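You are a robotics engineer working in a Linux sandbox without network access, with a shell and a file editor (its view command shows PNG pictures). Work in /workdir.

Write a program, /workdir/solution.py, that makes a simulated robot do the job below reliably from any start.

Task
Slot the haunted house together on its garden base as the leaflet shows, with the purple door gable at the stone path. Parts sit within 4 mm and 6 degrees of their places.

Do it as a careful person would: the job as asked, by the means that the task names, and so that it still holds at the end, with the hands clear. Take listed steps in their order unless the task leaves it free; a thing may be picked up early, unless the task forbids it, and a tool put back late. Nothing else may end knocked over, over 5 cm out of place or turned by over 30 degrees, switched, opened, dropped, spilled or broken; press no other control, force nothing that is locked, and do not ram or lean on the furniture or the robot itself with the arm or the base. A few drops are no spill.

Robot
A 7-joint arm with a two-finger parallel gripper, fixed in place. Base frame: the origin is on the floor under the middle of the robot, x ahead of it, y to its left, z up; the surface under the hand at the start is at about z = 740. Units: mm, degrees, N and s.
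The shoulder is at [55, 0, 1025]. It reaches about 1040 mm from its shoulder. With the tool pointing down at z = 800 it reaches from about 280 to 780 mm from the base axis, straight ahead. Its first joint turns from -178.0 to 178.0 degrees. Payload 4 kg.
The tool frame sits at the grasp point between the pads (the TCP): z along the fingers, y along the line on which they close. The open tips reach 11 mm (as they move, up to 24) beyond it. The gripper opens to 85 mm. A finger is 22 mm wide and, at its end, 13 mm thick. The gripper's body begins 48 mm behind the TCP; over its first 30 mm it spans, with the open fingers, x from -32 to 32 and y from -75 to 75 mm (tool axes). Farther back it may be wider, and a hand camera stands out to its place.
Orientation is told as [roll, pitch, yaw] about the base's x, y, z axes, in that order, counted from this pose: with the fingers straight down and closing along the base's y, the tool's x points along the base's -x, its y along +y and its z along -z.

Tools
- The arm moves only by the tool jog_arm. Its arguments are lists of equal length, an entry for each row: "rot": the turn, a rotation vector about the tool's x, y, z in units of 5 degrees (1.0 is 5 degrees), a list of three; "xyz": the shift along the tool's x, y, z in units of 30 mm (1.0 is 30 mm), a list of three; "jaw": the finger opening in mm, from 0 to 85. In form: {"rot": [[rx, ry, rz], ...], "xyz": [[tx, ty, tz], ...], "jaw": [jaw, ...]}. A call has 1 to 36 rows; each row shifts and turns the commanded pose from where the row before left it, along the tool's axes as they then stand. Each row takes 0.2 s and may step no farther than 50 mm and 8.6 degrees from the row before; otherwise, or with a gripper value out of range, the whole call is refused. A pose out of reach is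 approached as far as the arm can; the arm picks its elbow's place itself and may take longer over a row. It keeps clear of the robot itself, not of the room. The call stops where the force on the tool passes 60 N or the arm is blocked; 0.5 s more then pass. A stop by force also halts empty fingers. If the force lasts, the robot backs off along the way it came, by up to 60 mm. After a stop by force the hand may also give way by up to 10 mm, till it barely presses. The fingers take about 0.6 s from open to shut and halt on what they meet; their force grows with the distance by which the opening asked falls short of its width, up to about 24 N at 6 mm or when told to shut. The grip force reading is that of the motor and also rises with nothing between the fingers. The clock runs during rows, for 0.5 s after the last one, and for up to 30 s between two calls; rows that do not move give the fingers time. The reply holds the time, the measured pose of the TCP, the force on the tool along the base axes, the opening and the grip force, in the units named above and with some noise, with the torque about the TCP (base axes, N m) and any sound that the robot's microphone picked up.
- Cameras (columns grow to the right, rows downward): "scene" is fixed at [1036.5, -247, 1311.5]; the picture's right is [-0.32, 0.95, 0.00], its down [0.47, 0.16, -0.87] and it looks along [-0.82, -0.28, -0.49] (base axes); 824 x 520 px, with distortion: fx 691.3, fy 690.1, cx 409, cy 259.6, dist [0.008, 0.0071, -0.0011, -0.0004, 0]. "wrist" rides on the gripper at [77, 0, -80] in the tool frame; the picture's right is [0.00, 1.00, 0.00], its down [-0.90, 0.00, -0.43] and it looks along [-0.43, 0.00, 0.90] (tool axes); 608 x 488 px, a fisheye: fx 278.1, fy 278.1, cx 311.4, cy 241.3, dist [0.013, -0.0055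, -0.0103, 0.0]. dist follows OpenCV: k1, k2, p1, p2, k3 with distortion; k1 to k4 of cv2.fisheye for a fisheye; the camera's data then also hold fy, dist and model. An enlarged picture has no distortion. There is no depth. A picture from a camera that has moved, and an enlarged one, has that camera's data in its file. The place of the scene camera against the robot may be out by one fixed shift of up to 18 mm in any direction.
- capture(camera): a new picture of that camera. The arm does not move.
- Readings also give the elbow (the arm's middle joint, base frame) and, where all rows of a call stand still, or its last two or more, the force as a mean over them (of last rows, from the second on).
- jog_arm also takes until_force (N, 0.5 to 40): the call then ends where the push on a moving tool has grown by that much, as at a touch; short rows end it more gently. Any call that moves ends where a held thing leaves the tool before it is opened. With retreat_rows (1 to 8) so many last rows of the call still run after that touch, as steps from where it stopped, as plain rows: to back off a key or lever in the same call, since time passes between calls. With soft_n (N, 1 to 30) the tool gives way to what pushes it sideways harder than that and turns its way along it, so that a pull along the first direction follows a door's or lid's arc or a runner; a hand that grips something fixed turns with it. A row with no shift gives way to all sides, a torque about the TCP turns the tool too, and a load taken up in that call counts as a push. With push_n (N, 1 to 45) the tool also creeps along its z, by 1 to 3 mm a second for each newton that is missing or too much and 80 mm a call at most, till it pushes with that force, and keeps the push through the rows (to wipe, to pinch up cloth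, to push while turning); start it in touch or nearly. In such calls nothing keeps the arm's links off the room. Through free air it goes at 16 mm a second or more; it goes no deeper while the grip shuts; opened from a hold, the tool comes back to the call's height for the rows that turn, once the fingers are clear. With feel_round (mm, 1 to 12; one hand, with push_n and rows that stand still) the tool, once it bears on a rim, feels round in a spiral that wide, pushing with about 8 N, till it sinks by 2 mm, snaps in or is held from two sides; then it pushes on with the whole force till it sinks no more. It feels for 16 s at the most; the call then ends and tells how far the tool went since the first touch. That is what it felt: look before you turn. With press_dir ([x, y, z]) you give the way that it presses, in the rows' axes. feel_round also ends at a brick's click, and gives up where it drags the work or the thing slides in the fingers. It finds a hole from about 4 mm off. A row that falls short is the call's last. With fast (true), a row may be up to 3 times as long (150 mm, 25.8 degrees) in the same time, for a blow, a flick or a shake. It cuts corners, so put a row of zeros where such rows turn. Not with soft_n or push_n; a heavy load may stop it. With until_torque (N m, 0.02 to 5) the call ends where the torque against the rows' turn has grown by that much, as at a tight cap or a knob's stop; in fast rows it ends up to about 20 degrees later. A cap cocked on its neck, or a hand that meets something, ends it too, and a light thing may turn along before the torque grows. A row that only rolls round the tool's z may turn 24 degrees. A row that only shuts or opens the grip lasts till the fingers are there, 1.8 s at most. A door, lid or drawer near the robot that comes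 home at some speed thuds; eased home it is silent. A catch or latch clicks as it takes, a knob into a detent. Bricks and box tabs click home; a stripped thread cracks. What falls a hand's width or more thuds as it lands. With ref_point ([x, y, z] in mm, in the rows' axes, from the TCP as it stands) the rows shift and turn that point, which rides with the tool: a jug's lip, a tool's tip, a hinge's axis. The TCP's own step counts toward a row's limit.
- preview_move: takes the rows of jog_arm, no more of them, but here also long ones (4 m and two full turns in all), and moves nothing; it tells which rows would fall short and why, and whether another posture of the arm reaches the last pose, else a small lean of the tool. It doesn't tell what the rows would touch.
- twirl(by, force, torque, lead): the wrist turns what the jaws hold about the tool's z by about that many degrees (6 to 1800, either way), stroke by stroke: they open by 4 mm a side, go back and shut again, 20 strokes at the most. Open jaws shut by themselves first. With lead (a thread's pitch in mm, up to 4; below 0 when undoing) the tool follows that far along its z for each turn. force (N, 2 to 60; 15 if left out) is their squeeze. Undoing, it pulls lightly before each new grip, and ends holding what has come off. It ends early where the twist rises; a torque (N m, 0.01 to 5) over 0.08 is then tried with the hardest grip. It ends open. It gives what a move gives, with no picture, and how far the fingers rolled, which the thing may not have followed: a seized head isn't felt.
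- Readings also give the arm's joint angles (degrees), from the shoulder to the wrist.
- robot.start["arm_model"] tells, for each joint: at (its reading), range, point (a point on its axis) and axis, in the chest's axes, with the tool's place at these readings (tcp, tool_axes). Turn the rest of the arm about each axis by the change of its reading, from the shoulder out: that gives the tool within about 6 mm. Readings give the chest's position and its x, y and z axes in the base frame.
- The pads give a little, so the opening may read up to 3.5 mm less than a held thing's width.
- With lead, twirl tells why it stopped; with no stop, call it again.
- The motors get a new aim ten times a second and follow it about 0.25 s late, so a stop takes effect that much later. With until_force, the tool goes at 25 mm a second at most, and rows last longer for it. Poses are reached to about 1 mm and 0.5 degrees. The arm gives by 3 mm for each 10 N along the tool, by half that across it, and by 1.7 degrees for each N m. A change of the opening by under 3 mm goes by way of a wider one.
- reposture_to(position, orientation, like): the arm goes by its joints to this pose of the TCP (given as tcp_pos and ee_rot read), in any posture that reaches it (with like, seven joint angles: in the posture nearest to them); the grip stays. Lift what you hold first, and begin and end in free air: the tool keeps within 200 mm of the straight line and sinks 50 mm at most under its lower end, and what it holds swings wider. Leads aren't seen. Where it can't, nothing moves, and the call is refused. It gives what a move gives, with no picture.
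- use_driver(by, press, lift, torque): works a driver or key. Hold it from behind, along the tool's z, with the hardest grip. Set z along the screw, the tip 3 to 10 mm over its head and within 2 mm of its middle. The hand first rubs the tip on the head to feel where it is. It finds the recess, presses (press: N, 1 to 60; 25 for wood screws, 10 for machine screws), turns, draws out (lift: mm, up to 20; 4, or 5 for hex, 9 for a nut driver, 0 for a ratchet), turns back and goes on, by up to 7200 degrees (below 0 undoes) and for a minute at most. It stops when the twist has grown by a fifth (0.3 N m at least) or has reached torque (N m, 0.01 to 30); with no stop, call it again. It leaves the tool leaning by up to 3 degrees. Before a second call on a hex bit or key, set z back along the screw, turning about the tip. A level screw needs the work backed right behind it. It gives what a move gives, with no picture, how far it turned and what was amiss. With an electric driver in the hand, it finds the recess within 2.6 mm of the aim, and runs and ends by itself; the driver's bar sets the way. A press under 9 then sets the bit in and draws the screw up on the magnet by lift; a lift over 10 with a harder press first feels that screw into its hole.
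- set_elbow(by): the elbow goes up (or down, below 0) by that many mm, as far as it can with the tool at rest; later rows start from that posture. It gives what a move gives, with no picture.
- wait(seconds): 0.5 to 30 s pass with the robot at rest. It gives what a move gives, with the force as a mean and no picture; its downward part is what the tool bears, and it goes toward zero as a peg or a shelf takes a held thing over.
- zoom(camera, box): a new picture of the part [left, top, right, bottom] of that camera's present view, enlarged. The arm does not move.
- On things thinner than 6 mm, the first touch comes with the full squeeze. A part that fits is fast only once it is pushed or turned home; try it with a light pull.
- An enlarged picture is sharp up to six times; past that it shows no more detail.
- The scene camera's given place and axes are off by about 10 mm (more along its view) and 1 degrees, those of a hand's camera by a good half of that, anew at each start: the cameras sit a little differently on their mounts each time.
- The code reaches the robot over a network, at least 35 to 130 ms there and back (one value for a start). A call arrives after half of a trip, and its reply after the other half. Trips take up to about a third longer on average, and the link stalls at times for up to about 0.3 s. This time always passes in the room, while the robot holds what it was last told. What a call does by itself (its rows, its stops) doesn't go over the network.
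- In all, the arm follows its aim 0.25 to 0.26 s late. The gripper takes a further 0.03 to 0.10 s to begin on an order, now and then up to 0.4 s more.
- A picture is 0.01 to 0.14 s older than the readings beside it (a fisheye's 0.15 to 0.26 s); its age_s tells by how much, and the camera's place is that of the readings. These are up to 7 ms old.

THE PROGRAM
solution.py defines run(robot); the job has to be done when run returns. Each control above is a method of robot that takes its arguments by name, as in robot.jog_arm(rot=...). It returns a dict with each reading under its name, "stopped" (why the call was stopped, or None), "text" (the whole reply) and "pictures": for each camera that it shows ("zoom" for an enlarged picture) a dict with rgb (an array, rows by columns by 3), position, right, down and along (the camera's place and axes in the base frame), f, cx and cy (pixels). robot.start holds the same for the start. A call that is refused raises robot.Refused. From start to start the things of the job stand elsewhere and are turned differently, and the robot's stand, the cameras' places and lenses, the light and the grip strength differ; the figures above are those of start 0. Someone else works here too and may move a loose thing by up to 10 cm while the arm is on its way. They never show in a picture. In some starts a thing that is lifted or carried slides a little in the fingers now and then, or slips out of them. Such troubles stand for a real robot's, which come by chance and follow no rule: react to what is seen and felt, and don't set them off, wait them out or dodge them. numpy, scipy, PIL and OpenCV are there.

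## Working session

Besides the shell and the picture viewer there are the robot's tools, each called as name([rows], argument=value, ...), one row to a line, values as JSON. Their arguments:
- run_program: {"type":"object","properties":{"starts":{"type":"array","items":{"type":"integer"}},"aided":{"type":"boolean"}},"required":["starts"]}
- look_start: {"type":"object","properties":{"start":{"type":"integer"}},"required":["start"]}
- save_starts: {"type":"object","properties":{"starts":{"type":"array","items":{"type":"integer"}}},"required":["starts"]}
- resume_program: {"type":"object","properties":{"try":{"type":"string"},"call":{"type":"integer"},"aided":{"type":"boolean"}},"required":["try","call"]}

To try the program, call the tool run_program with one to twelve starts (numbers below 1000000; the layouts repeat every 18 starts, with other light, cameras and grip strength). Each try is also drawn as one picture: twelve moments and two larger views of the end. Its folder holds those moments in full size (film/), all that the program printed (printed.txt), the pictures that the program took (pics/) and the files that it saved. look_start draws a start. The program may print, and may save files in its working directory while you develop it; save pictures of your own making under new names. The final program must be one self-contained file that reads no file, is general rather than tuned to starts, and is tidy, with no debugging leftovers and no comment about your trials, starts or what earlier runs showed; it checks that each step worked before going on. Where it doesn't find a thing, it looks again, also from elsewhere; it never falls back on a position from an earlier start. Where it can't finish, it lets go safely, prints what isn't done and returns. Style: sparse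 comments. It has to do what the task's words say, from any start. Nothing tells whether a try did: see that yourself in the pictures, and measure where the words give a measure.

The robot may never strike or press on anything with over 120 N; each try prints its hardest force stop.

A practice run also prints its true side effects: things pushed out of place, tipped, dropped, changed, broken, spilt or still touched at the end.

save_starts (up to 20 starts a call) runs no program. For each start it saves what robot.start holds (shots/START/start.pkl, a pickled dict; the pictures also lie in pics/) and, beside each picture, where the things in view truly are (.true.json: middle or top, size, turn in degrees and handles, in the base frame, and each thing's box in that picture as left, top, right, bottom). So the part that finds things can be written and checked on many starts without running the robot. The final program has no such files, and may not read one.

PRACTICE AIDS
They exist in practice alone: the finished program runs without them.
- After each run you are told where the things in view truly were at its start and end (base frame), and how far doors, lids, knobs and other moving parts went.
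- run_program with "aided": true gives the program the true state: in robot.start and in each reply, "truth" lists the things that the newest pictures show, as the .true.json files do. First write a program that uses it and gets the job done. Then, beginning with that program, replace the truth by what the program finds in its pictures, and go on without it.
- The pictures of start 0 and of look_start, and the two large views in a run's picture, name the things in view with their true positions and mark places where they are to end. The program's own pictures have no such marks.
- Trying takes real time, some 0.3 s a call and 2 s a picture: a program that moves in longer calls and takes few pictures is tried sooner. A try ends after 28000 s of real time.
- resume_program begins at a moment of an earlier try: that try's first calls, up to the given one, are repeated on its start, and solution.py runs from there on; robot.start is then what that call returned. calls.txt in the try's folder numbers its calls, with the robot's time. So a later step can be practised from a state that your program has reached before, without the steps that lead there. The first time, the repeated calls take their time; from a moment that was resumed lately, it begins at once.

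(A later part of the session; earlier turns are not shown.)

```bash
cd /workdir; cat dev/arm.py; cat dev/tail.py; cat dev/mk.py
```

```text
# ---------------------------------------------------------------- moving

DOWN = pose(turn=(180, 0, 0))
REACH = 730.0
GIVE = np.array([0.15, 0.15, 0.3])


class Trouble(Exception):
    """A step did not work."""


class Stuck(Trouble):
    """A step did not work, and another try would not help."""


def tilt_of(T):
    return np.degrees(np.arccos(np.clip(-T[2, 2], -1, 1)))


def upward(T):
    """A frame at the tool whose y is the tool's and whose z is as near to straight up as the pads allow."""
    x = np.cross(T[:3, 1], (0, 0, 1))
    frame = T.copy()
    frame[:3, 0], frame[:3, 2] = x / norm(x), np.cross(x / norm(x), T[:3, 1])
    return frame


def lifted(T, height):
    return pose(height * upward(T)[:3, 2]) @ T


class Arm:
    def __init__(self, robot):
        self.robot, self.now = robot, robot.start
        self.offset = np.zeros(3)
        self.jaw = min(85.0, self.now['opening'])
        self.aim = self.T
        model = self.now['arm_model']
        self.shoulder = np.array([*model['point'][0][:2], 0]) + self.now['chest position']
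        self.hand = norm(np.subtract(model['tcp'], model['point'][5]))
        self.links = norm(np.diff(model['point'][1::2], axis=0))
        self.lens = inv(self.T) @ View(self.now['pictures']['wrist'], None).given

    @property
    def T(self):
        """The measured pose of the tool, in the frame in which the wrist camera's place is given."""
        T = pose(self.now['tcp_pos'] + self.offset)
        T[:3, :3] = Rotation.from_euler('xyz', self.now['ee_rot'], degrees=True).as_matrix() @ np.diag([-1, 1, -1])
        return T

    def align(self, tools, lenses):
        """Separates the camera's place on the hand from the offset between the two readings."""
        A = np.vstack([np.c_[T[:3, :3], np.eye(3)] for T in tools] + [np.c_[np.zeros((3, 3)), 0.1 * np.eye(3)]])
        b = np.concatenate([L[:3, 3] - T[:3, 3] for T, L in zip(tools, lenses)] + [np.zeros(3)])
        x = np.linalg.lstsq(A, b, rcond=None)[0]
        self.lens[:3, 3] = x[:3]
        self.offset = self.offset + x[3:]
        self.aim = pose(x[3:]) @ self.aim

    def stretch(self, T):
        return norm(T[:3, 3] - self.hand * T[:3, 2] - self.shoulder)

    def bend(self, T):
        """The angle between the forearm and the tool, with the elbow up."""
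        wrist = T[:3, 3] - self.hand * T[:3, 2] - self.shoulder
        upper, fore, span = *self.links, norm(wrist)
        slope = np.arcsin(wrist[2] / span) - np.arccos(np.clip((span ** 2 + fore ** 2 - upper ** 2) / (2 * span * fore), -1, 1))
        return np.degrees(np.arccos(np.r_[np.cos(slope) * wrist[:2] / norm(wrist[:2]), np.sin(slope)] @ T[:3, 2]))

    def twist(self, T):
        """How far the wrist is rolled from having the camera on the far side."""
        return wrap(bearing(T[:, 1]) + 90 - bearing(T[:3, 3] - self.shoulder))

    def drawn_in(self, T, limit=REACH - 8):
        """T, brought towards the robot as far as the arm's length and the wrist's bend demand."""
        wrist = T[:3, 3] - self.hand * T[:3, 2] - self.shoulder
        inward = np.r_[-wrist[:2] / norm(wrist[:2]), 0]
        T = pose(inward * max(norm(wrist[:2]) - np.sqrt(max(limit ** 2 - wrist[2] ** 2, 0)), 0)) @ T
        while self.bend(T) > 114 and self.stretch(T) > 400:
            T = pose(2 * inward) @ T
        return T

    def rows(self, poses):
        steps = [inv(a) @ b for a, b in zip([self.aim] + poses, poses)]
        return dict(rot=[(turn_of(s) / 5).tolist() for s in steps], xyz=[(s[:3, 3] / 30).tolist() for s in steps],
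                    jaw=[float(self.jaw)] * len(steps))

    def can_pass(self, poses):
        legs = [self.path(a, b, 200, eased=False) for a, b in zip([self.aim] + poses, poses)]
        try:
            reply = self.robot.preview_move(**self.rows([T for leg in legs for T in leg[::-1][::len(leg) // 6 + 1][::-1]]))
        except self.robot.Refused:
            return False
        print('    preview', reply['text'][:150])  #DEBUG
        return 'fall short' not in reply['text']

    def jog(self, poses, **options):
        """Runs through these poses. Returns why it stopped, if it did."""
        for k in range(0, len(poses), 36):
            chain = [self.aim] + poses[k:k + 36]
            self.now = self.robot.jog_arm(**self.rows(chain[1:]), **options)
            stop, self.aim = self.now['stopped'], chain[-1]
            if not stop and 'out of reach' in self.now['text']:
                stop = 'at the limit of its reach'
            if 'push_n' in options:
                self.aim = self.T @ pose(-GIVE * (self.now['contact_force'] @ self.T[:3, :3]))
            elif stop and 'as much as was asked' in stop:
                line = np.linspace(chain[0][:3, 3], chain[-1][:3, 3], 1000)
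                self.aim = pose(line[norm(line - self.T[:3, 3]).argmin()] - self.aim[:3, 3]) @ self.aim
            elif stop or norm(self.T[:3, 3] - self.aim[:3, 3]) > 8:
                self.aim = self.T
            if stop:
                return stop
        return None

    def path(self, a, b, step, eased=True):
        """Poses from a to b, rolling the way that keeps the wrist off its stop."""
        swing = self.twist(b) - self.twist(a) + wrap(bearing(b[:3, 3] - self.shoulder) - bearing(a[:3, 3] - self.shoulder))
        rest = turn_of(inv(a) @ flat(0, 0, 0, -swing) @ b)
        n = max(norm(b[:3, 3] - a[:3, 3]) / step, (abs(swing) + norm(rest)) / 8)
        n = int(n * 1.25 + 3 if eased else n + 1)
        speed = np.minimum(1, np.minimum(np.arange(n) + 0.3, np.arange(n)[::-1] + 0.1) / 1.7) if eased else np.ones(n)
        poses = []
        for t in np.cumsum(speed) / speed.sum():
            T = flat(0, 0, 0, t * swing) @ a @ pose(turn=t * rest)
            T[:3, 3] = a[:3, 3] + t * (b[:3, 3] - a[:3, 3])
            poses.append(T)
        return poses

    def follow(self, poses):
        stop = self.jog(poses + poses[-1:])
        if stop:
            raise Trouble('the arm was ' + stop)

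    def move(self, T, step=30):
        self.follow(self.path(self.aim, T, step))

    def travel(self, T):
        """Rises to the height of T and goes across, or goes across first if T is lower."""
        rise = T[2, 3] - self.aim[2, 3]
        corner = raised(self.aim, rise) if rise > 0 else raised(T, -rise)
        legs = [(self.aim, corner), (corner, T)] if abs(rise) > 4 else [(self.aim, T)]
        limit = max(REACH - 8, min(self.stretch(self.aim), REACH), min(self.stretch(T), REACH))
        self.follow([self.drawn_in(P, limit) for a, b in legs for P in self.path(a, b, 40)])

    def creep(self, T, force, step=5):
        """Goes straight to T unless something is touched first. Returns whether it was."""
        stop = self.jog(self.path(self.aim, T, step, eased=False), until_force=force)
        if stop and 'as much as was asked' not in stop:
            raise Trouble('the arm was ' + stop)
        return bool(stop)

    def settle(self, T, point=(0, 0, 0), within=0.6, tries=8):
        """Brings a point that rides with the tool to where T puts it."""
        for attempt in range(tries):
            askew = inv(T) @ self.T
            askew[:3, 3] = 0
            goal = T if norm(turn_of(askew)) > 0.6 else T @ pose(point - carry(askew, point))
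            miss = carry(self.T, point) - carry(T, point)
            if norm(turn_of(askew)) < 0.6 and norm(miss[:2]) < within * (1 + attempt / 8) and abs(miss[2]) < 1.5:
                return
            if attempt:
                slip = inv(self.aim) @ self.T
                self.aim = self.aim @ pose(0.5 * slip[:3, 3], turn_of(slip) * (abs(turn_of(slip)) > 0.33))
            if self.jog(self.path(self.aim, goal, 5, eased=False) + [goal @ pose((0, 0, 0.02))], until_force=5):
                return

    def straighten(self):
        """Leaves a posture with the shoulder thrown back or the elbow swung out."""
        joints = self.now['joint angles']
        if joints[1] < 0 or abs(joints[2]) > 50:
            way = bearing(self.T[:3, 3] - self.shoulder)
            T = flat(*self.shoulder[:2], 1080, way) @ flat(420, 0, 0) @ DOWN
            turn = Rotation.from_matrix(T[:3, :3] @ np.diag([-1, 1, -1])).as_euler('xyz', degrees=True)
            try:
                self.now = self.robot.reposture_to(position=T[:3, 3].tolist(), orientation=turn.tolist(),
                                                   like=[float(way), 15, 0, 85, 0, 80, 0])
                self.aim = self.T
            except self.robot.Refused as refusal:
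                print('Keeping the first posture:', refusal)

    def grip(self, opening):
        self.jaw = opening
        self.jog([self.aim])
        return self.now['opening']




# ======== debugging only
import base64, pickle, time, traceback, zlib
np.set_printoptions(suppress=True, linewidth=200)
_LOG, _TXT, _JOB = [], [], []
_OPT = dict(OPTIONS)


def _pack(j):
    index = lambda t: 'arm' if t is j.arm else things.index(t) if t is not None else None
    things = j.world + [p for p in j.parts if p not in j.world]
    place = lambda p: p and (index(p.stand), p.local, p.depth, p.stage)
    return dict(mount=j.wrist.mount, cast=j.wrist.cast, T=j.arm.T, opening=j.arm.now['opening'],
                arm={k: v for k, v in j.arm.__dict__.items() if k not in ('robot', 'now')},
                whole={k: v for k, v in j.whole.picture.items() if k != 'rgb'}, shape=j.whole.rgb.shape,
                things=[(t.kind, t.local, index(t.parent), t in j.world, (index(t.rack), t.slot, t.stage, t.fallen, t.misses) if isinstance(t, Part) else None) for t in things],
                table=j.table, back=j.back, lost=index(j.lost), held=index(j.held), grasp=j.grasp and tuple(j.grasp), origin=place(j.origin), first_hold=j.first_hold)


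def _unpack(s, robot):
    j = Job.__new__(Job)
    j.robot, j.wrist, j.arm = robot, Camera(), Arm.__new__(Arm)
    j.arm.__dict__.update(s['arm'], robot=robot, now=robot.start)
    j.wrist.mount, j.wrist.cast, j.chance = s['mount'], s['cast'], np.random.default_rng(0)
    j.whole = View(dict(s['whole'], rgb=np.zeros(s['shape'])), j.wrist)
    things = [Part(k, l) if extra else Thing(k, l) for k, l, _, _, extra in s['things']]
    get = lambda i: j.arm if i == 'arm' else things[i] if i is not None else None
    place = lambda p: p and Place(get(p[0]), *p[1:])
    for t, (_, _, parent, _, extra) in zip(things, s['things']):
        t.parent = get(parent)
        if extra:
            t.rack, t.slot, t.stage, t.fallen, t.misses = get(extra[0]), *(list(extra[1:]) + [0])[:4]
            t.misses = t.misses if isinstance(t.misses, int) else 0
            t.stage = min(t.stage, LOOSE)
    j.world, j.parts = [t for t, r in zip(things, s['things']) if r[3]], [t for t in things if isinstance(t, Part)]
    j.base, j.table, j.back, j.lost, j.held = things[0], s['table'], s['back'], get(s['lost']), get(s['held'])
    j.grasp, j.origin, j.first_hold = s['grasp'] and Grasp(*s['grasp']), place(s['origin']), s['first_hold']
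    for k, v in _OPT.get('attrs', {}).items():
        setattr(j, k, v)
    return j


class _Spy:
    def __init__(self, robot):
        self._r, self.start, self.Refused, self.n, self.last = robot, robot.start, robot.Refused, _OPT.get('n', 0), robot.start

    def __getattr__(self, name):
        def call(**kw):
            state = pickle.dumps(_pack(_JOB[-1]))
            r = getattr(self._r, name)(**kw)
            self.n += 1
            if 'tcp_pos' in r:
                self.last = r
            if r.get('stopped') and 'as much as was asked' not in r['stopped']:
                print('    !!', r['stopped'])
            for line in r['text'].split('\n'):
                if any(w in line for w in ('sound', 'heard', 'micro', 'thud', 'click')):
                    print('    !!', self.n, line[:250])
            _LOG.append(dict(state=state, n=self.n, name=name, kw=kw, last={k: v for k, v in self.last.items() if k not in ('pictures', 'text', 'truth')}, text=r['text'],
                             truth=r.get('truth'), jpg=[cv2.imencode('.jpg', p['rgb'][..., ::-1], [cv2.IMWRITE_JPEG_QUALITY, 93, cv2.IMWRITE_JPEG_SAMPLING_FACTOR, cv2.IMWRITE_JPEG_SAMPLING_FACTOR_444])[1] for p in r.get('pictures', {}).values()], pic={c: {k: v for k, v in p.items() if k != 'rgb'} for c, p in r.get('pictures', {}).items()}))
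            return r
        return call


_NAMES = {'tree': 'bare tree', 'side': 'house side', 'roof': 'house roof'}


def hook(job, p):
    truth = _LOG[-1]['truth'] if _LOG else None
    mid = carry(p.T, p.middle)
    ts = [t for t in truth or [] if t['name'] == _NAMES.get(p.kind, p.kind)]
    if ts:
        t = min(ts, key=lambda t: norm(mid - t['centre']))
        d = (mid - job.arm.offset - t['centre']) @ p.T[:3, :3]
        tilt = np.degrees(np.arccos(min(1, p.T[2, 2])))
        print('     truth: est-true', d.round(1), 'tilt est/true', round(tilt, 1), t['tilt'], '<<<<<' if norm(d) > 2.2 or abs(tilt - t['tilt']) > 1.6 else '')


_print = print
_spy = None


def print(*a):
    line = f'[{_spy.n if _spy else 0} {_spy.last.get("t", 0) if _spy else 0:.0f}s] ' + ' '.join(str(x) for x in a)
    _TXT.append(line)
    if _OPT.get('loud') or str(a[0]).startswith(('Setback', 'Setting', 'Stopped', 'Not in', 'The house', 'DROP')):
        _print(line)


def _sabotage(job):
    """Practice drops: lets go of a part at a chosen point."""
    drops = _OPT.get('drops')
    if not drops:
        return
    key = tuple(np.round(job.base.T[:2, 3]))
    rng = np.random.default_rng(int(abs(job.wrist.mount[0, 3]) * 1e4) + _OPT.get('seed', 0))
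    kinds = [drops[rng.integers(len(drops))]] if _OPT.get('one') else list(drops)
    for kind in _OPT.get('skip', []):
        STEPS.remove(kind)
    if _OPT.get('one') == 'only':
        STEPS[:] = {'window gable': STEPS[:1], 'door gable': STEPS[:2], 'side': STEPS[:4], 'roof': STEPS[:5]}.get(kinds[0], kinds)
    insert = job.insert

    def dropping(place):
        part, arm = job.held, job.arm
        if part.kind in kinds and place.stage == SEATED:
            kinds.remove(part.kind)
            a, b = arm.aim, place.stand.T @ place.local @ inv(part.local)
            legs = [(a, job.over(a)), (job.over(a), job.over(b)), (job.over(b), raised(b, place.depth + 12))]
            leg, t = _OPT.get('leg', rng.choice(3, p=(.25, .6, .15))), _OPT.get('t', rng.uniform(0.1, 0.9))
            for p, q in legs[:leg]:
                arm.travel(q)
            path = arm.path(*legs[leg], 10, eased=False)
            arm.travel(arm.drawn_in(path[int(t * len(path))] @ pose(turn=rng.normal(0, 2.5, 3))))
            print('DROP', part.kind, leg, round(t, 2), carry(part.T, (0, 0, 0)).round())
            arm.jaw = 12 + job.grasp.width
            arm.jog([arm.aim] * 5)
            arm.grip(0)
            job.check_grip()
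        return insert(place)
    job.insert = dropping

    count = {}

    def skipping(name):
        f = getattr(job, name)

        def g(part):
            try:
                count[id(part)] = count.get(id(part), 0) + 1
                if count[id(part)] > 9:
                    raise Stuck('debug cap')
                return f(part)
            except Stuck as trouble:
                kind = part.kind
                gone = {'window gable': [kind, 'side', 'roof'], 'door gable': [kind, 'side', 'roof'], 'side': [kind, 'roof']}.get(kind, [kind])
                STEPS[:] = [k for k in STEPS if k not in gone]
                job.lost = None
                print('DROP gave up', kind)
                raise Trouble(str(trouble))
        setattr(job, name, g)
    skipping('locate'), skipping('drag')


_init, _survey = Job.__init__, Job.survey


def _new_init(self, robot):
    _JOB.append(self)
    if 'state' in _OPT:
        self.__dict__.update(_unpack(pickle.loads(zlib.decompress(base64.b64decode(_OPT['state']))), robot).__dict__)
        self.arm.aim = self.arm.T
    else:
        _init(self, robot)


def _new_survey(self):
    if 'state' not in _OPT:
        _survey(self)
    if 'steps' in _OPT:
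        STEPS[:] = _OPT['steps']
    _sabotage(self)


Job.__init__, Job.survey = _new_init, _new_survey
_run = run


def run(robot):
    global _spy
    _spy = _Spy(robot)
    t = time.time()
    try:
        _run(_spy)
    except Exception:
        print('Stopped', traceback.format_exc())
    finally:
        for k in range(0, len(_LOG), 300):
            pickle.dump([(e['n'], e.pop('jpg')) for e in _LOG[k:k + 300]], open(f'jpg{k // 300}.pkl', 'wb'))
        pickle.dump(_LOG, open('log.pkl', 'wb'))
        open('dbg.txt', 'w').write('\n'.join(_TXT) + '\n')
        _print('real', round(time.time() - t), 'cpu', round(time.process_time()))
#!/usr/bin/env python3
"""mk.py final | mk.py "dict(...)" [run call]"""
import sys,glob,pickle,zlib,base64,py_compile
src='\n\n'.join(open(f'/workdir/dev/{f}.py').read().strip()+'\n' for f in ('vision','arm','job'))
a=sys.argv[1:]
if a and a[0]=='final': src=''.join(l for l in src.splitlines(True) if '#DEBUG' not in l)
else:
    opt=eval(a[0]) if a else {}
    if len(a)>1:
        d=a[1] if '/' in a[1] else sorted(glob.glob(f'/workdir/runs/{a[1]}*'),key=len)[0]; L={e['n']:e for e in pickle.load(open(d+'/log.pkl','rb'))}
        n=int(a[2]); opt.update(n=n,state=base64.b64encode(zlib.compress(L[n+1]['state'])).decode())
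    src+=open('/workdir/dev/tail.py').read().replace('OPTIONS',repr(opt))
open('/workdir/solution.py','w').write(src); py_compile.compile('/workdir/solution.py',doraise=True)
```

```bash
cd /workdir; sed -n 1,330p dev/vision.py
```

```text
"""Slots the haunted house together on its garden base."""
from collections import namedtuple
from functools import cache
from itertools import product

import cv2
import numpy as np
from scipy.ndimage import gaussian_filter, map_coordinates
from scipy.spatial.transform import Rotation


# ---------------------------------------------------------------- poses

def pose(at=(0, 0, 0), turn=(0, 0, 0)):
    T = np.eye(4)
    T[:3, :3] = Rotation.from_rotvec(turn, degrees=True).as_matrix()
    T[:3, 3] = at
    return T


def flat(x, y, z, yaw=0):
    return pose((x, y, z), (0, 0, yaw))


def carry(T, points):
    return np.asarray(points, float) @ T[:3, :3].T + T[:3, 3]


def inv(T):
    return np.linalg.inv(T)


def turn_of(T):
    return Rotation.from_matrix(T[:3, :3]).as_rotvec(degrees=True)


def vector_of(T):
    return np.r_[T[:3, 3], turn_of(T)]


def alike(a, b):
    change = vector_of(inv(a) @ b)
    return norm(change[:3]) < 6 and norm(change[3:]) < 4


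def bearing(v):
    return np.degrees(np.arctan2(v[1], v[0]))


def raised(T, height):
    return pose((0, 0, height)) @ T


def wrap(angle):
    return (angle + 180) % 360 - 180


def norm(v):
    return np.linalg.norm(v, axis=-1)


# ---------------------------------------------------------------- the kit

def tint(rgb):
    """Log colour as two chroma values and a brightness."""
    r, g, b = np.moveaxis(np.log(np.asarray(rgb, np.float32) + 10), -1, 0)
    return np.stack([r - g, b - g, (r + g + b) / 3], -1)


# Two values: as the colour looks on a plate that stands, and on one that lies.
PALETTE = dict(green=[(85, 125, 70)], wood=[(190, 135, 88)], pumpkin=[(225, 100, 45)], stone=[(200, 188, 170)],
               rim=[(38, 32, 22), (76, 62, 50)], slate=[(52, 48, 52)], cap=[(72, 66, 70)], brick=[(115, 45, 30)],
               grey=[(54, 55, 46), (115, 115, 117)], purple=[(48, 33, 52), (100, 73, 131)],
               orange=[(88, 46, 14), (183, 107, 47)], white=[(110, 98, 76), (196, 198, 183)],
               bark=[(41, 28, 15), (82, 65, 52)], yellow=[(118, 103, 30), (187, 168, 58)],
               black=[(25, 22, 16), (43, 41, 40)])
COLOUR = {name: i for i, name in enumerate(PALETTE)}
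TINTS = tint([(shades[0], shades[-1]) for shades in PALETTE.values()])
SPREAD = np.array([0.13, 0.18, 0.45], np.float32)
UPRIGHT = pose(turn=(90, 0, 0))


def mirrored(half):
    return np.array(half + [(-x, y) for x, y in half[::-1] if x], float)


def rounded(a, b, r):
    return np.array([((a - r) * sx + r * np.cos(t), (b - r) * sy + r * np.sin(t))
                     for k, (sx, sy) in enumerate([(1, 1), (-1, 1), (-1, -1), (1, -1)])
                     for t in np.radians(90 * k + np.arange(4) * 30)])


def oblong(x0, x1, y0, y1):
    return np.array([(x0, y0), (x1, y0), (x1, y1), (x0, y1)], float)


def within(outline, points):
    a, b = outline, np.roll(outline, -1, 0)
    x, y = points[:, :1], points[:, 1:2]
    rise = np.where(b[:, 1] == a[:, 1], 1e-9, b[:, 1] - a[:, 1])
    cut = ((a[:, 1] > y) != (b[:, 1] > y)) & (x < a[:, 0] + (y - a[:, 1]) * (b[:, 0] - a[:, 0]) / rise)
    return cut.sum(1) % 2 == 1


def grid(outline, step, inset=4):
    low, high = outline.min(0), outline.max(0)
    xs, ys = (np.linspace(a + inset, b - inset, int((b - a) / step) + 1) for a, b in zip(low, high))
    points = np.array([(x, y) for x in xs for y in ys])
    return points[within(outline, points)]


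class Prism:
    """An anticlockwise outline drawn out from low to high along the z of its frame."""

    def __init__(self, outline, low, high, face=None, rim=None, frame=np.eye(4), holes=(), step=3.0):
        self.outline, self.low, self.high, self.face, self.rim, self.frame = outline, low, high, face, rim, frame
        rows, up = [], np.array([0, 0, 1.0])
        for loop in [outline] + [hole[::-1] for hole in holes]:
            sides = np.roll(loop, -1, 0) - loop
            headings = np.array([bearing(side) for side in sides])
            bends = abs(wrap(headings - np.roll(headings, 1)))
            for a, b, *ends in zip(loop, loop + sides, bends, np.roll(bends, -1)):
                length = norm(b - a)
                along = np.r_[(b - a) / length, 0]
                out = np.cross(along, up)
                n = int(round(length / step)) if length > 2 else 0
                for k in range(n):
                    for z, sign in ((low, -1), (high, 1)):
                        p = np.r_[a + (b - a) * (k + 0.5) / n, z]
                        if face:
                            rows.append([*p, *along, *-out, *up * sign, COLOUR[face], 8])
                        if rim:
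                            rows.append([*p, *along, *-up * sign, *out, COLOUR[rim], high - low])
                n = max(3, int((high - low) / step)) if rim else 0
                for k in range(n):
                    for end, sign, bend in zip((a, b), (1, -1), ends):
                        p = np.r_[end, low + (high - low) * (k + 1) / (n + 1)]
                        if bend > 32:
                            rows.append([*p, *up, *along * sign, *out, COLOUR[rim], length])
        # A row: point, tangent, way into its surface, that surface's normal, colour and breadth.
        self.edges = placed(frame, np.array(rows, float).reshape(-1, 14))

    def skin(self):
        rim = np.vstack([np.linspace(a, b, int(norm(b - a) / 3) + 2) for a, b in zip(self.outline, np.roll(self.outline, -1, 0))])
        layers = [(grid(self.outline, 3, 1), z) for z in (self.low, self.high)]
        layers += [(rim, z) for z in np.linspace(self.low, self.high, int((self.high - self.low) / 4.1) + 2)]
        return carry(self.frame, np.vstack([np.c_[points, np.full(len(points), z)] for points, z in layers]))

    def tiles(self, size):
        """Rows of point, normal times area, and colour that cover the coloured surfaces."""
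        rows, depth, loop = [], self.high - self.low, np.vstack([self.outline, self.outline[:1]])
        if self.face:
            points = grid(self.outline, size, min(size / 3, 5))
            area = cv2.contourArea(self.outline.astype(np.float32)) / len(points)
            rows += [(*p, z, 0, 0, sign * area, COLOUR[self.face]) for p in points
                     for z, sign in ((self.low, -1), (self.high, 1))]
        if self.rim:
            way = np.r_[0, np.cumsum(norm(np.diff(loop, axis=0)))]
            stops, n = np.linspace(0, way[-1], 2 * max(int(way[-1] / size), 8) + 1), int(depth / size) + 1
            ring = np.c_[np.interp(stops, way, loop[:, 0]), np.interp(stops, way, loop[:, 1])]
            rows += [(*p, self.low + depth * (k + 0.5) / n, dy, -dx, 0, COLOUR[self.rim])
                     for p, (dx, dy) in zip(ring[1::2], np.diff(ring[::2], axis=0) * depth / n) for k in range(n)]
        rows = np.array(rows)
        return np.c_[carry(self.frame, rows[:, :3]), rows[:, 3:6] @ self.frame[:3, :3].T, rows[:, 6]]

    def hides(self, T, points, eye):
        back = inv(T @ self.frame)
        p = carry(back, points)
        ray = carry(back, eye) - p
        rise = np.where(abs(ray[:, 2]) < 1e-6, 1e-6, ray[:, 2])
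        t = np.sort(np.c_[self.low - p[:, 2], self.high - p[:, 2]] / rise[:, None], 1).clip(0, 1)
        some = np.flatnonzero(t[:, 1] > t[:, 0])
        start = p[some, :2] + t[some, :1] * ray[some, :2]
        span = ((t[some, 1:] - t[some, :1]) * ray[some, :2])[:, None]
        side = np.roll(self.outline, -1, 0) - self.outline
        gap = self.outline - start[:, None]
        det = span[..., 0] * side[:, 1] - span[..., 1] * side[:, 0] + 1e-12
        u = (gap[..., 0] * side[:, 1] - gap[..., 1] * side[:, 0]) / det
        v = (gap[..., 0] * span[..., 1] - gap[..., 1] * span[..., 0]) / det
        hidden = np.zeros(len(p), bool)
        hidden[some] = ((u > 0) & (u < 1) & (v > 0) & (v < 1)).any(1) | within(self.outline, start)
        return hidden


def placed(T, edges):
    moved = edges.copy()
    moved[:, :12] = (edges[:, :12].reshape(-1, 4, 3) @ T[:3, :3].T).reshape(-1, 12)
    moved[:, :3] += T[:3, 3]
    return moved


def plate(half, colour):
    return [Prism(mirrored(half), -2, 2, colour, 'rim', UPRIGHT, step=2.5)]


def tab(w):
    return [(w - 2.2, -11.5), (w, -9.3), (w, 0)]


GABLE = tab(20) + [(55, 0), (55, 62), (46.8, 70.9), (44.3, 66.6), (44.3, 35.2), (39.7, 35.2), (39.7, 75.3),
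                   (37.6, 81), (0, 122)]
SIDE = [(33.1, 0), (35.6, 6), (35.6, 35.5), (40.4, 35.5), (40.4, 6), (42.9, 0), (51, 0), (51, 70)]
GHOST = tab(11) + [(17, 0), (15.7, 21.4), (22, 27.7), (23, 32.8), (20, 33.8), (15.2, 31.4), (14.3, 43.6),
                   (12.8, 47.8), (10.1, 51.4), (5.4, 54.4), (0, 55.4)]
TREE = tab(11) + [(13.8, 0), (13.7, 2), (6.9, 13.9), (6.5, 36.3), (19.9, 47.7), (25.8, 64.1), (23.7, 65.5),
                  (16.9, 51.8), (6.4, 44.7), (6.2, 60.2), (17.9, 77), (16.7, 81), (6.1, 68.8), (6, 75.8), (0, 92)]
ROOF = [(0, 66.1), (60.6, 0), (62.8, 2.1), (0, 70.5), (-62.8, 2.1), (-60.6, 0)]
SLOTS = {'window gable': (-28, 56, 20), 'door gable': (-28, -20, 20), 'ghost': (60, -48, 11), 'tree': (68, 30, 11)}
# What is printed on the plates: colour, middle and half size.
PRINTS = {'window gable': [('yellow', 0, 55, 12, 16)],
          'door gable': [('yellow', -23, 55, 7, 9), ('yellow', 23, 55, 7, 9), ('yellow', 0, 83, 9, 9), ('black', 0, 21, 12, 21)],
          'side': [('yellow', -16, 40, 9, 12), ('yellow', 16, 40, 9, 12)],
          'ghost': [('black', -5.5, 41, 3, 4), ('black', 5.5, 41, 3, 4), ('black', 0, 31, 3, 4)]}
THICK, PLAY = 16.0, 0.8

SHAPES = {
    'base': [Prism(rounded(100, 75, 10), -THICK, 0, 'green',
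                   holes=[oblong(x - w - 1.5, x + w + 1.5, y - 3.4, y + 3.4) for x, y, w in SLOTS.values()])],
    'rack': [Prism(rounded(61, 95, 6), -THICK, 0, 'wood', step=4)],
    'window gable': plate(GABLE, 'grey'),
    'door gable': plate(GABLE, 'purple'),
    'side': plate(SIDE, 'orange'),
    'ghost': plate(GHOST, 'white'),
    'tree': plate(TREE, 'bark'),
    'roof': [Prism(np.array(ROOF), -52, 52, None, 'slate', UPRIGHT),
             Prism(oblong(-9, 9, -9, 9), 61, 94.8, None, 'brick'),
             Prism(oblong(-10, 10, -10, 10), 94.8, 97.3, 'cap')],
}


class Thing:
    """A body whose pose is kept relative to whatever it stands in."""

    def __init__(self, kind, local, parent=None):
        self.kind, self.local, self.parent = kind, local, parent
        self.prisms = SHAPES[kind]
        self.corners = np.vstack([carry(p.frame, np.c_[p.outline, np.full(len(p.outline), z)])
                                  for p in self.prisms for z in (p.low, p.high)])
        self.middle = (self.corners.min(0) + self.corners.max(0)) / 2
        self.skin = np.vstack([prism.skin() for prism in self.prisms])

    @property
    def T(self):
        return self.parent.T @ self.local if self.parent else self.local

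    @property
    def hinge(self):
        """A level frame in the middle of the thing."""
        return pose(carry(self.T, self.middle))

    def put(self, T, parent):
        self.local, self.parent = (inv(parent.T) @ T if parent else T), parent


class Relief:
    """The height of the highest thing over each spot of the table."""

    def __init__(self, things, centre, floor):
        self.corner, self.map = centre[:2] - 700, np.full((700, 700), floor, np.float32)
        for thing in things:
            points = carry(thing.T, thing.skin)
            np.maximum.at(self.map, self.cells(points), points[:, 2])
        self.map = cv2.dilate(self.map, np.ones((3, 3)))

    def cells(self, points):
        return tuple(np.moveaxis(((points[..., :2] - self.corner) / 2).astype(int).clip(0, 699), -1, 0))

    def gaps(self, points):
        return points[..., 2] - self.map[self.cells(points)]


def tip_of(opening):
    return 25 - 13 * (opening / 85) ** 2


def hand_shape(tool, opening):
    """The fingers and the palm as blocks that hide things."""
    gap, tip = opening / 2, tip_of(opening)
    blocks = [Prism(oblong(-34, 34, -75, 75), -120, -46)]
    for near, far, x, z in ((0.2, 9, 12.5, tip), (5, 19, 15, tip - 3), (4, 42, 21, tip - 24)):
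        blocks += [Prism(oblong(-x, x, gap + near, gap + far), -50, z),
                   Prism(oblong(-x, x, -gap - far, -gap - near), -50, z)]
    return [(block, tool) for block in blocks]


@cache
def hand_points(opening):
    """Points that fill the fingers, knuckles, palm, camera and wrist, in the tool's frame."""
    gap, tip, span = opening / 2, tip_of(opening), min(opening / 2 + 46, 75)
    boxes = [((-11, 11), (gap, gap + 12), (-20, tip)), ((-11, 11), (-gap - 12, -gap), (-20, tip)),
             ((-20, 20), (-span, span), (-60, -20)), ((-29, 29), (-40, 40), (-80, -48)),
             ((35, 95), (-45, 45), (-95, -70)), ((-45, 45), (-30, 30), (-250, -100))]
    return np.vstack([np.stack(np.meshgrid(*(np.linspace(a, b, 2 + int((b - a) / 8)) for a, b in box)), -1).reshape(-1, 3)
                      for box in boxes])


# ---------------------------------------------------------------- seeing

class Camera:
    def __init__(self):
        self.mount = np.eye(4)
        self.cast = np.zeros(3, np.float32)


class View:
    def __init__(self, picture, camera, blockers=()):
        self.picture, self.camera, self.blockers = picture, camera, list(blockers)
        self.rgb = picture['rgb'].astype(np.float32)
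        self.size = np.array(self.rgb.shape[1::-1])
        self.given = np.eye(4)
        axes = np.stack([picture['right'], picture['down'], picture['along']], 1)
        self.given[:3, :3] = Rotation.from_matrix(axes).as_matrix()
        self.given[:3, 3] = picture['position']

    @property
    def T(self):
        return self.given @ self.camera.mount

    def project(self, points, T=None):
        pic = self.picture
        q = carry(inv(self.T if T is None else T), points)
        xy = q[..., :2] / np.maximum(q[..., 2:], 1e-3)
        r2 = (xy ** 2).sum(-1, keepdims=True) + 1e-12
        if pic.get('model') == 'fisheye':
            a = np.arctan(np.sqrt(r2))
            xy = xy * a * (1 + sum(k * a ** (2 * i + 2) for i, k in enumerate(pic['dist']))) / np.sqrt(r2)
            xy = np.where(a > 1.1, 99, xy)
        elif 'dist' in pic:
            k1, k2 = pic['dist'][:2]
            xy = xy * (1 + k1 * np.minimum(r2, 1) + k2 * np.minimum(r2, 1) ** 2)
```

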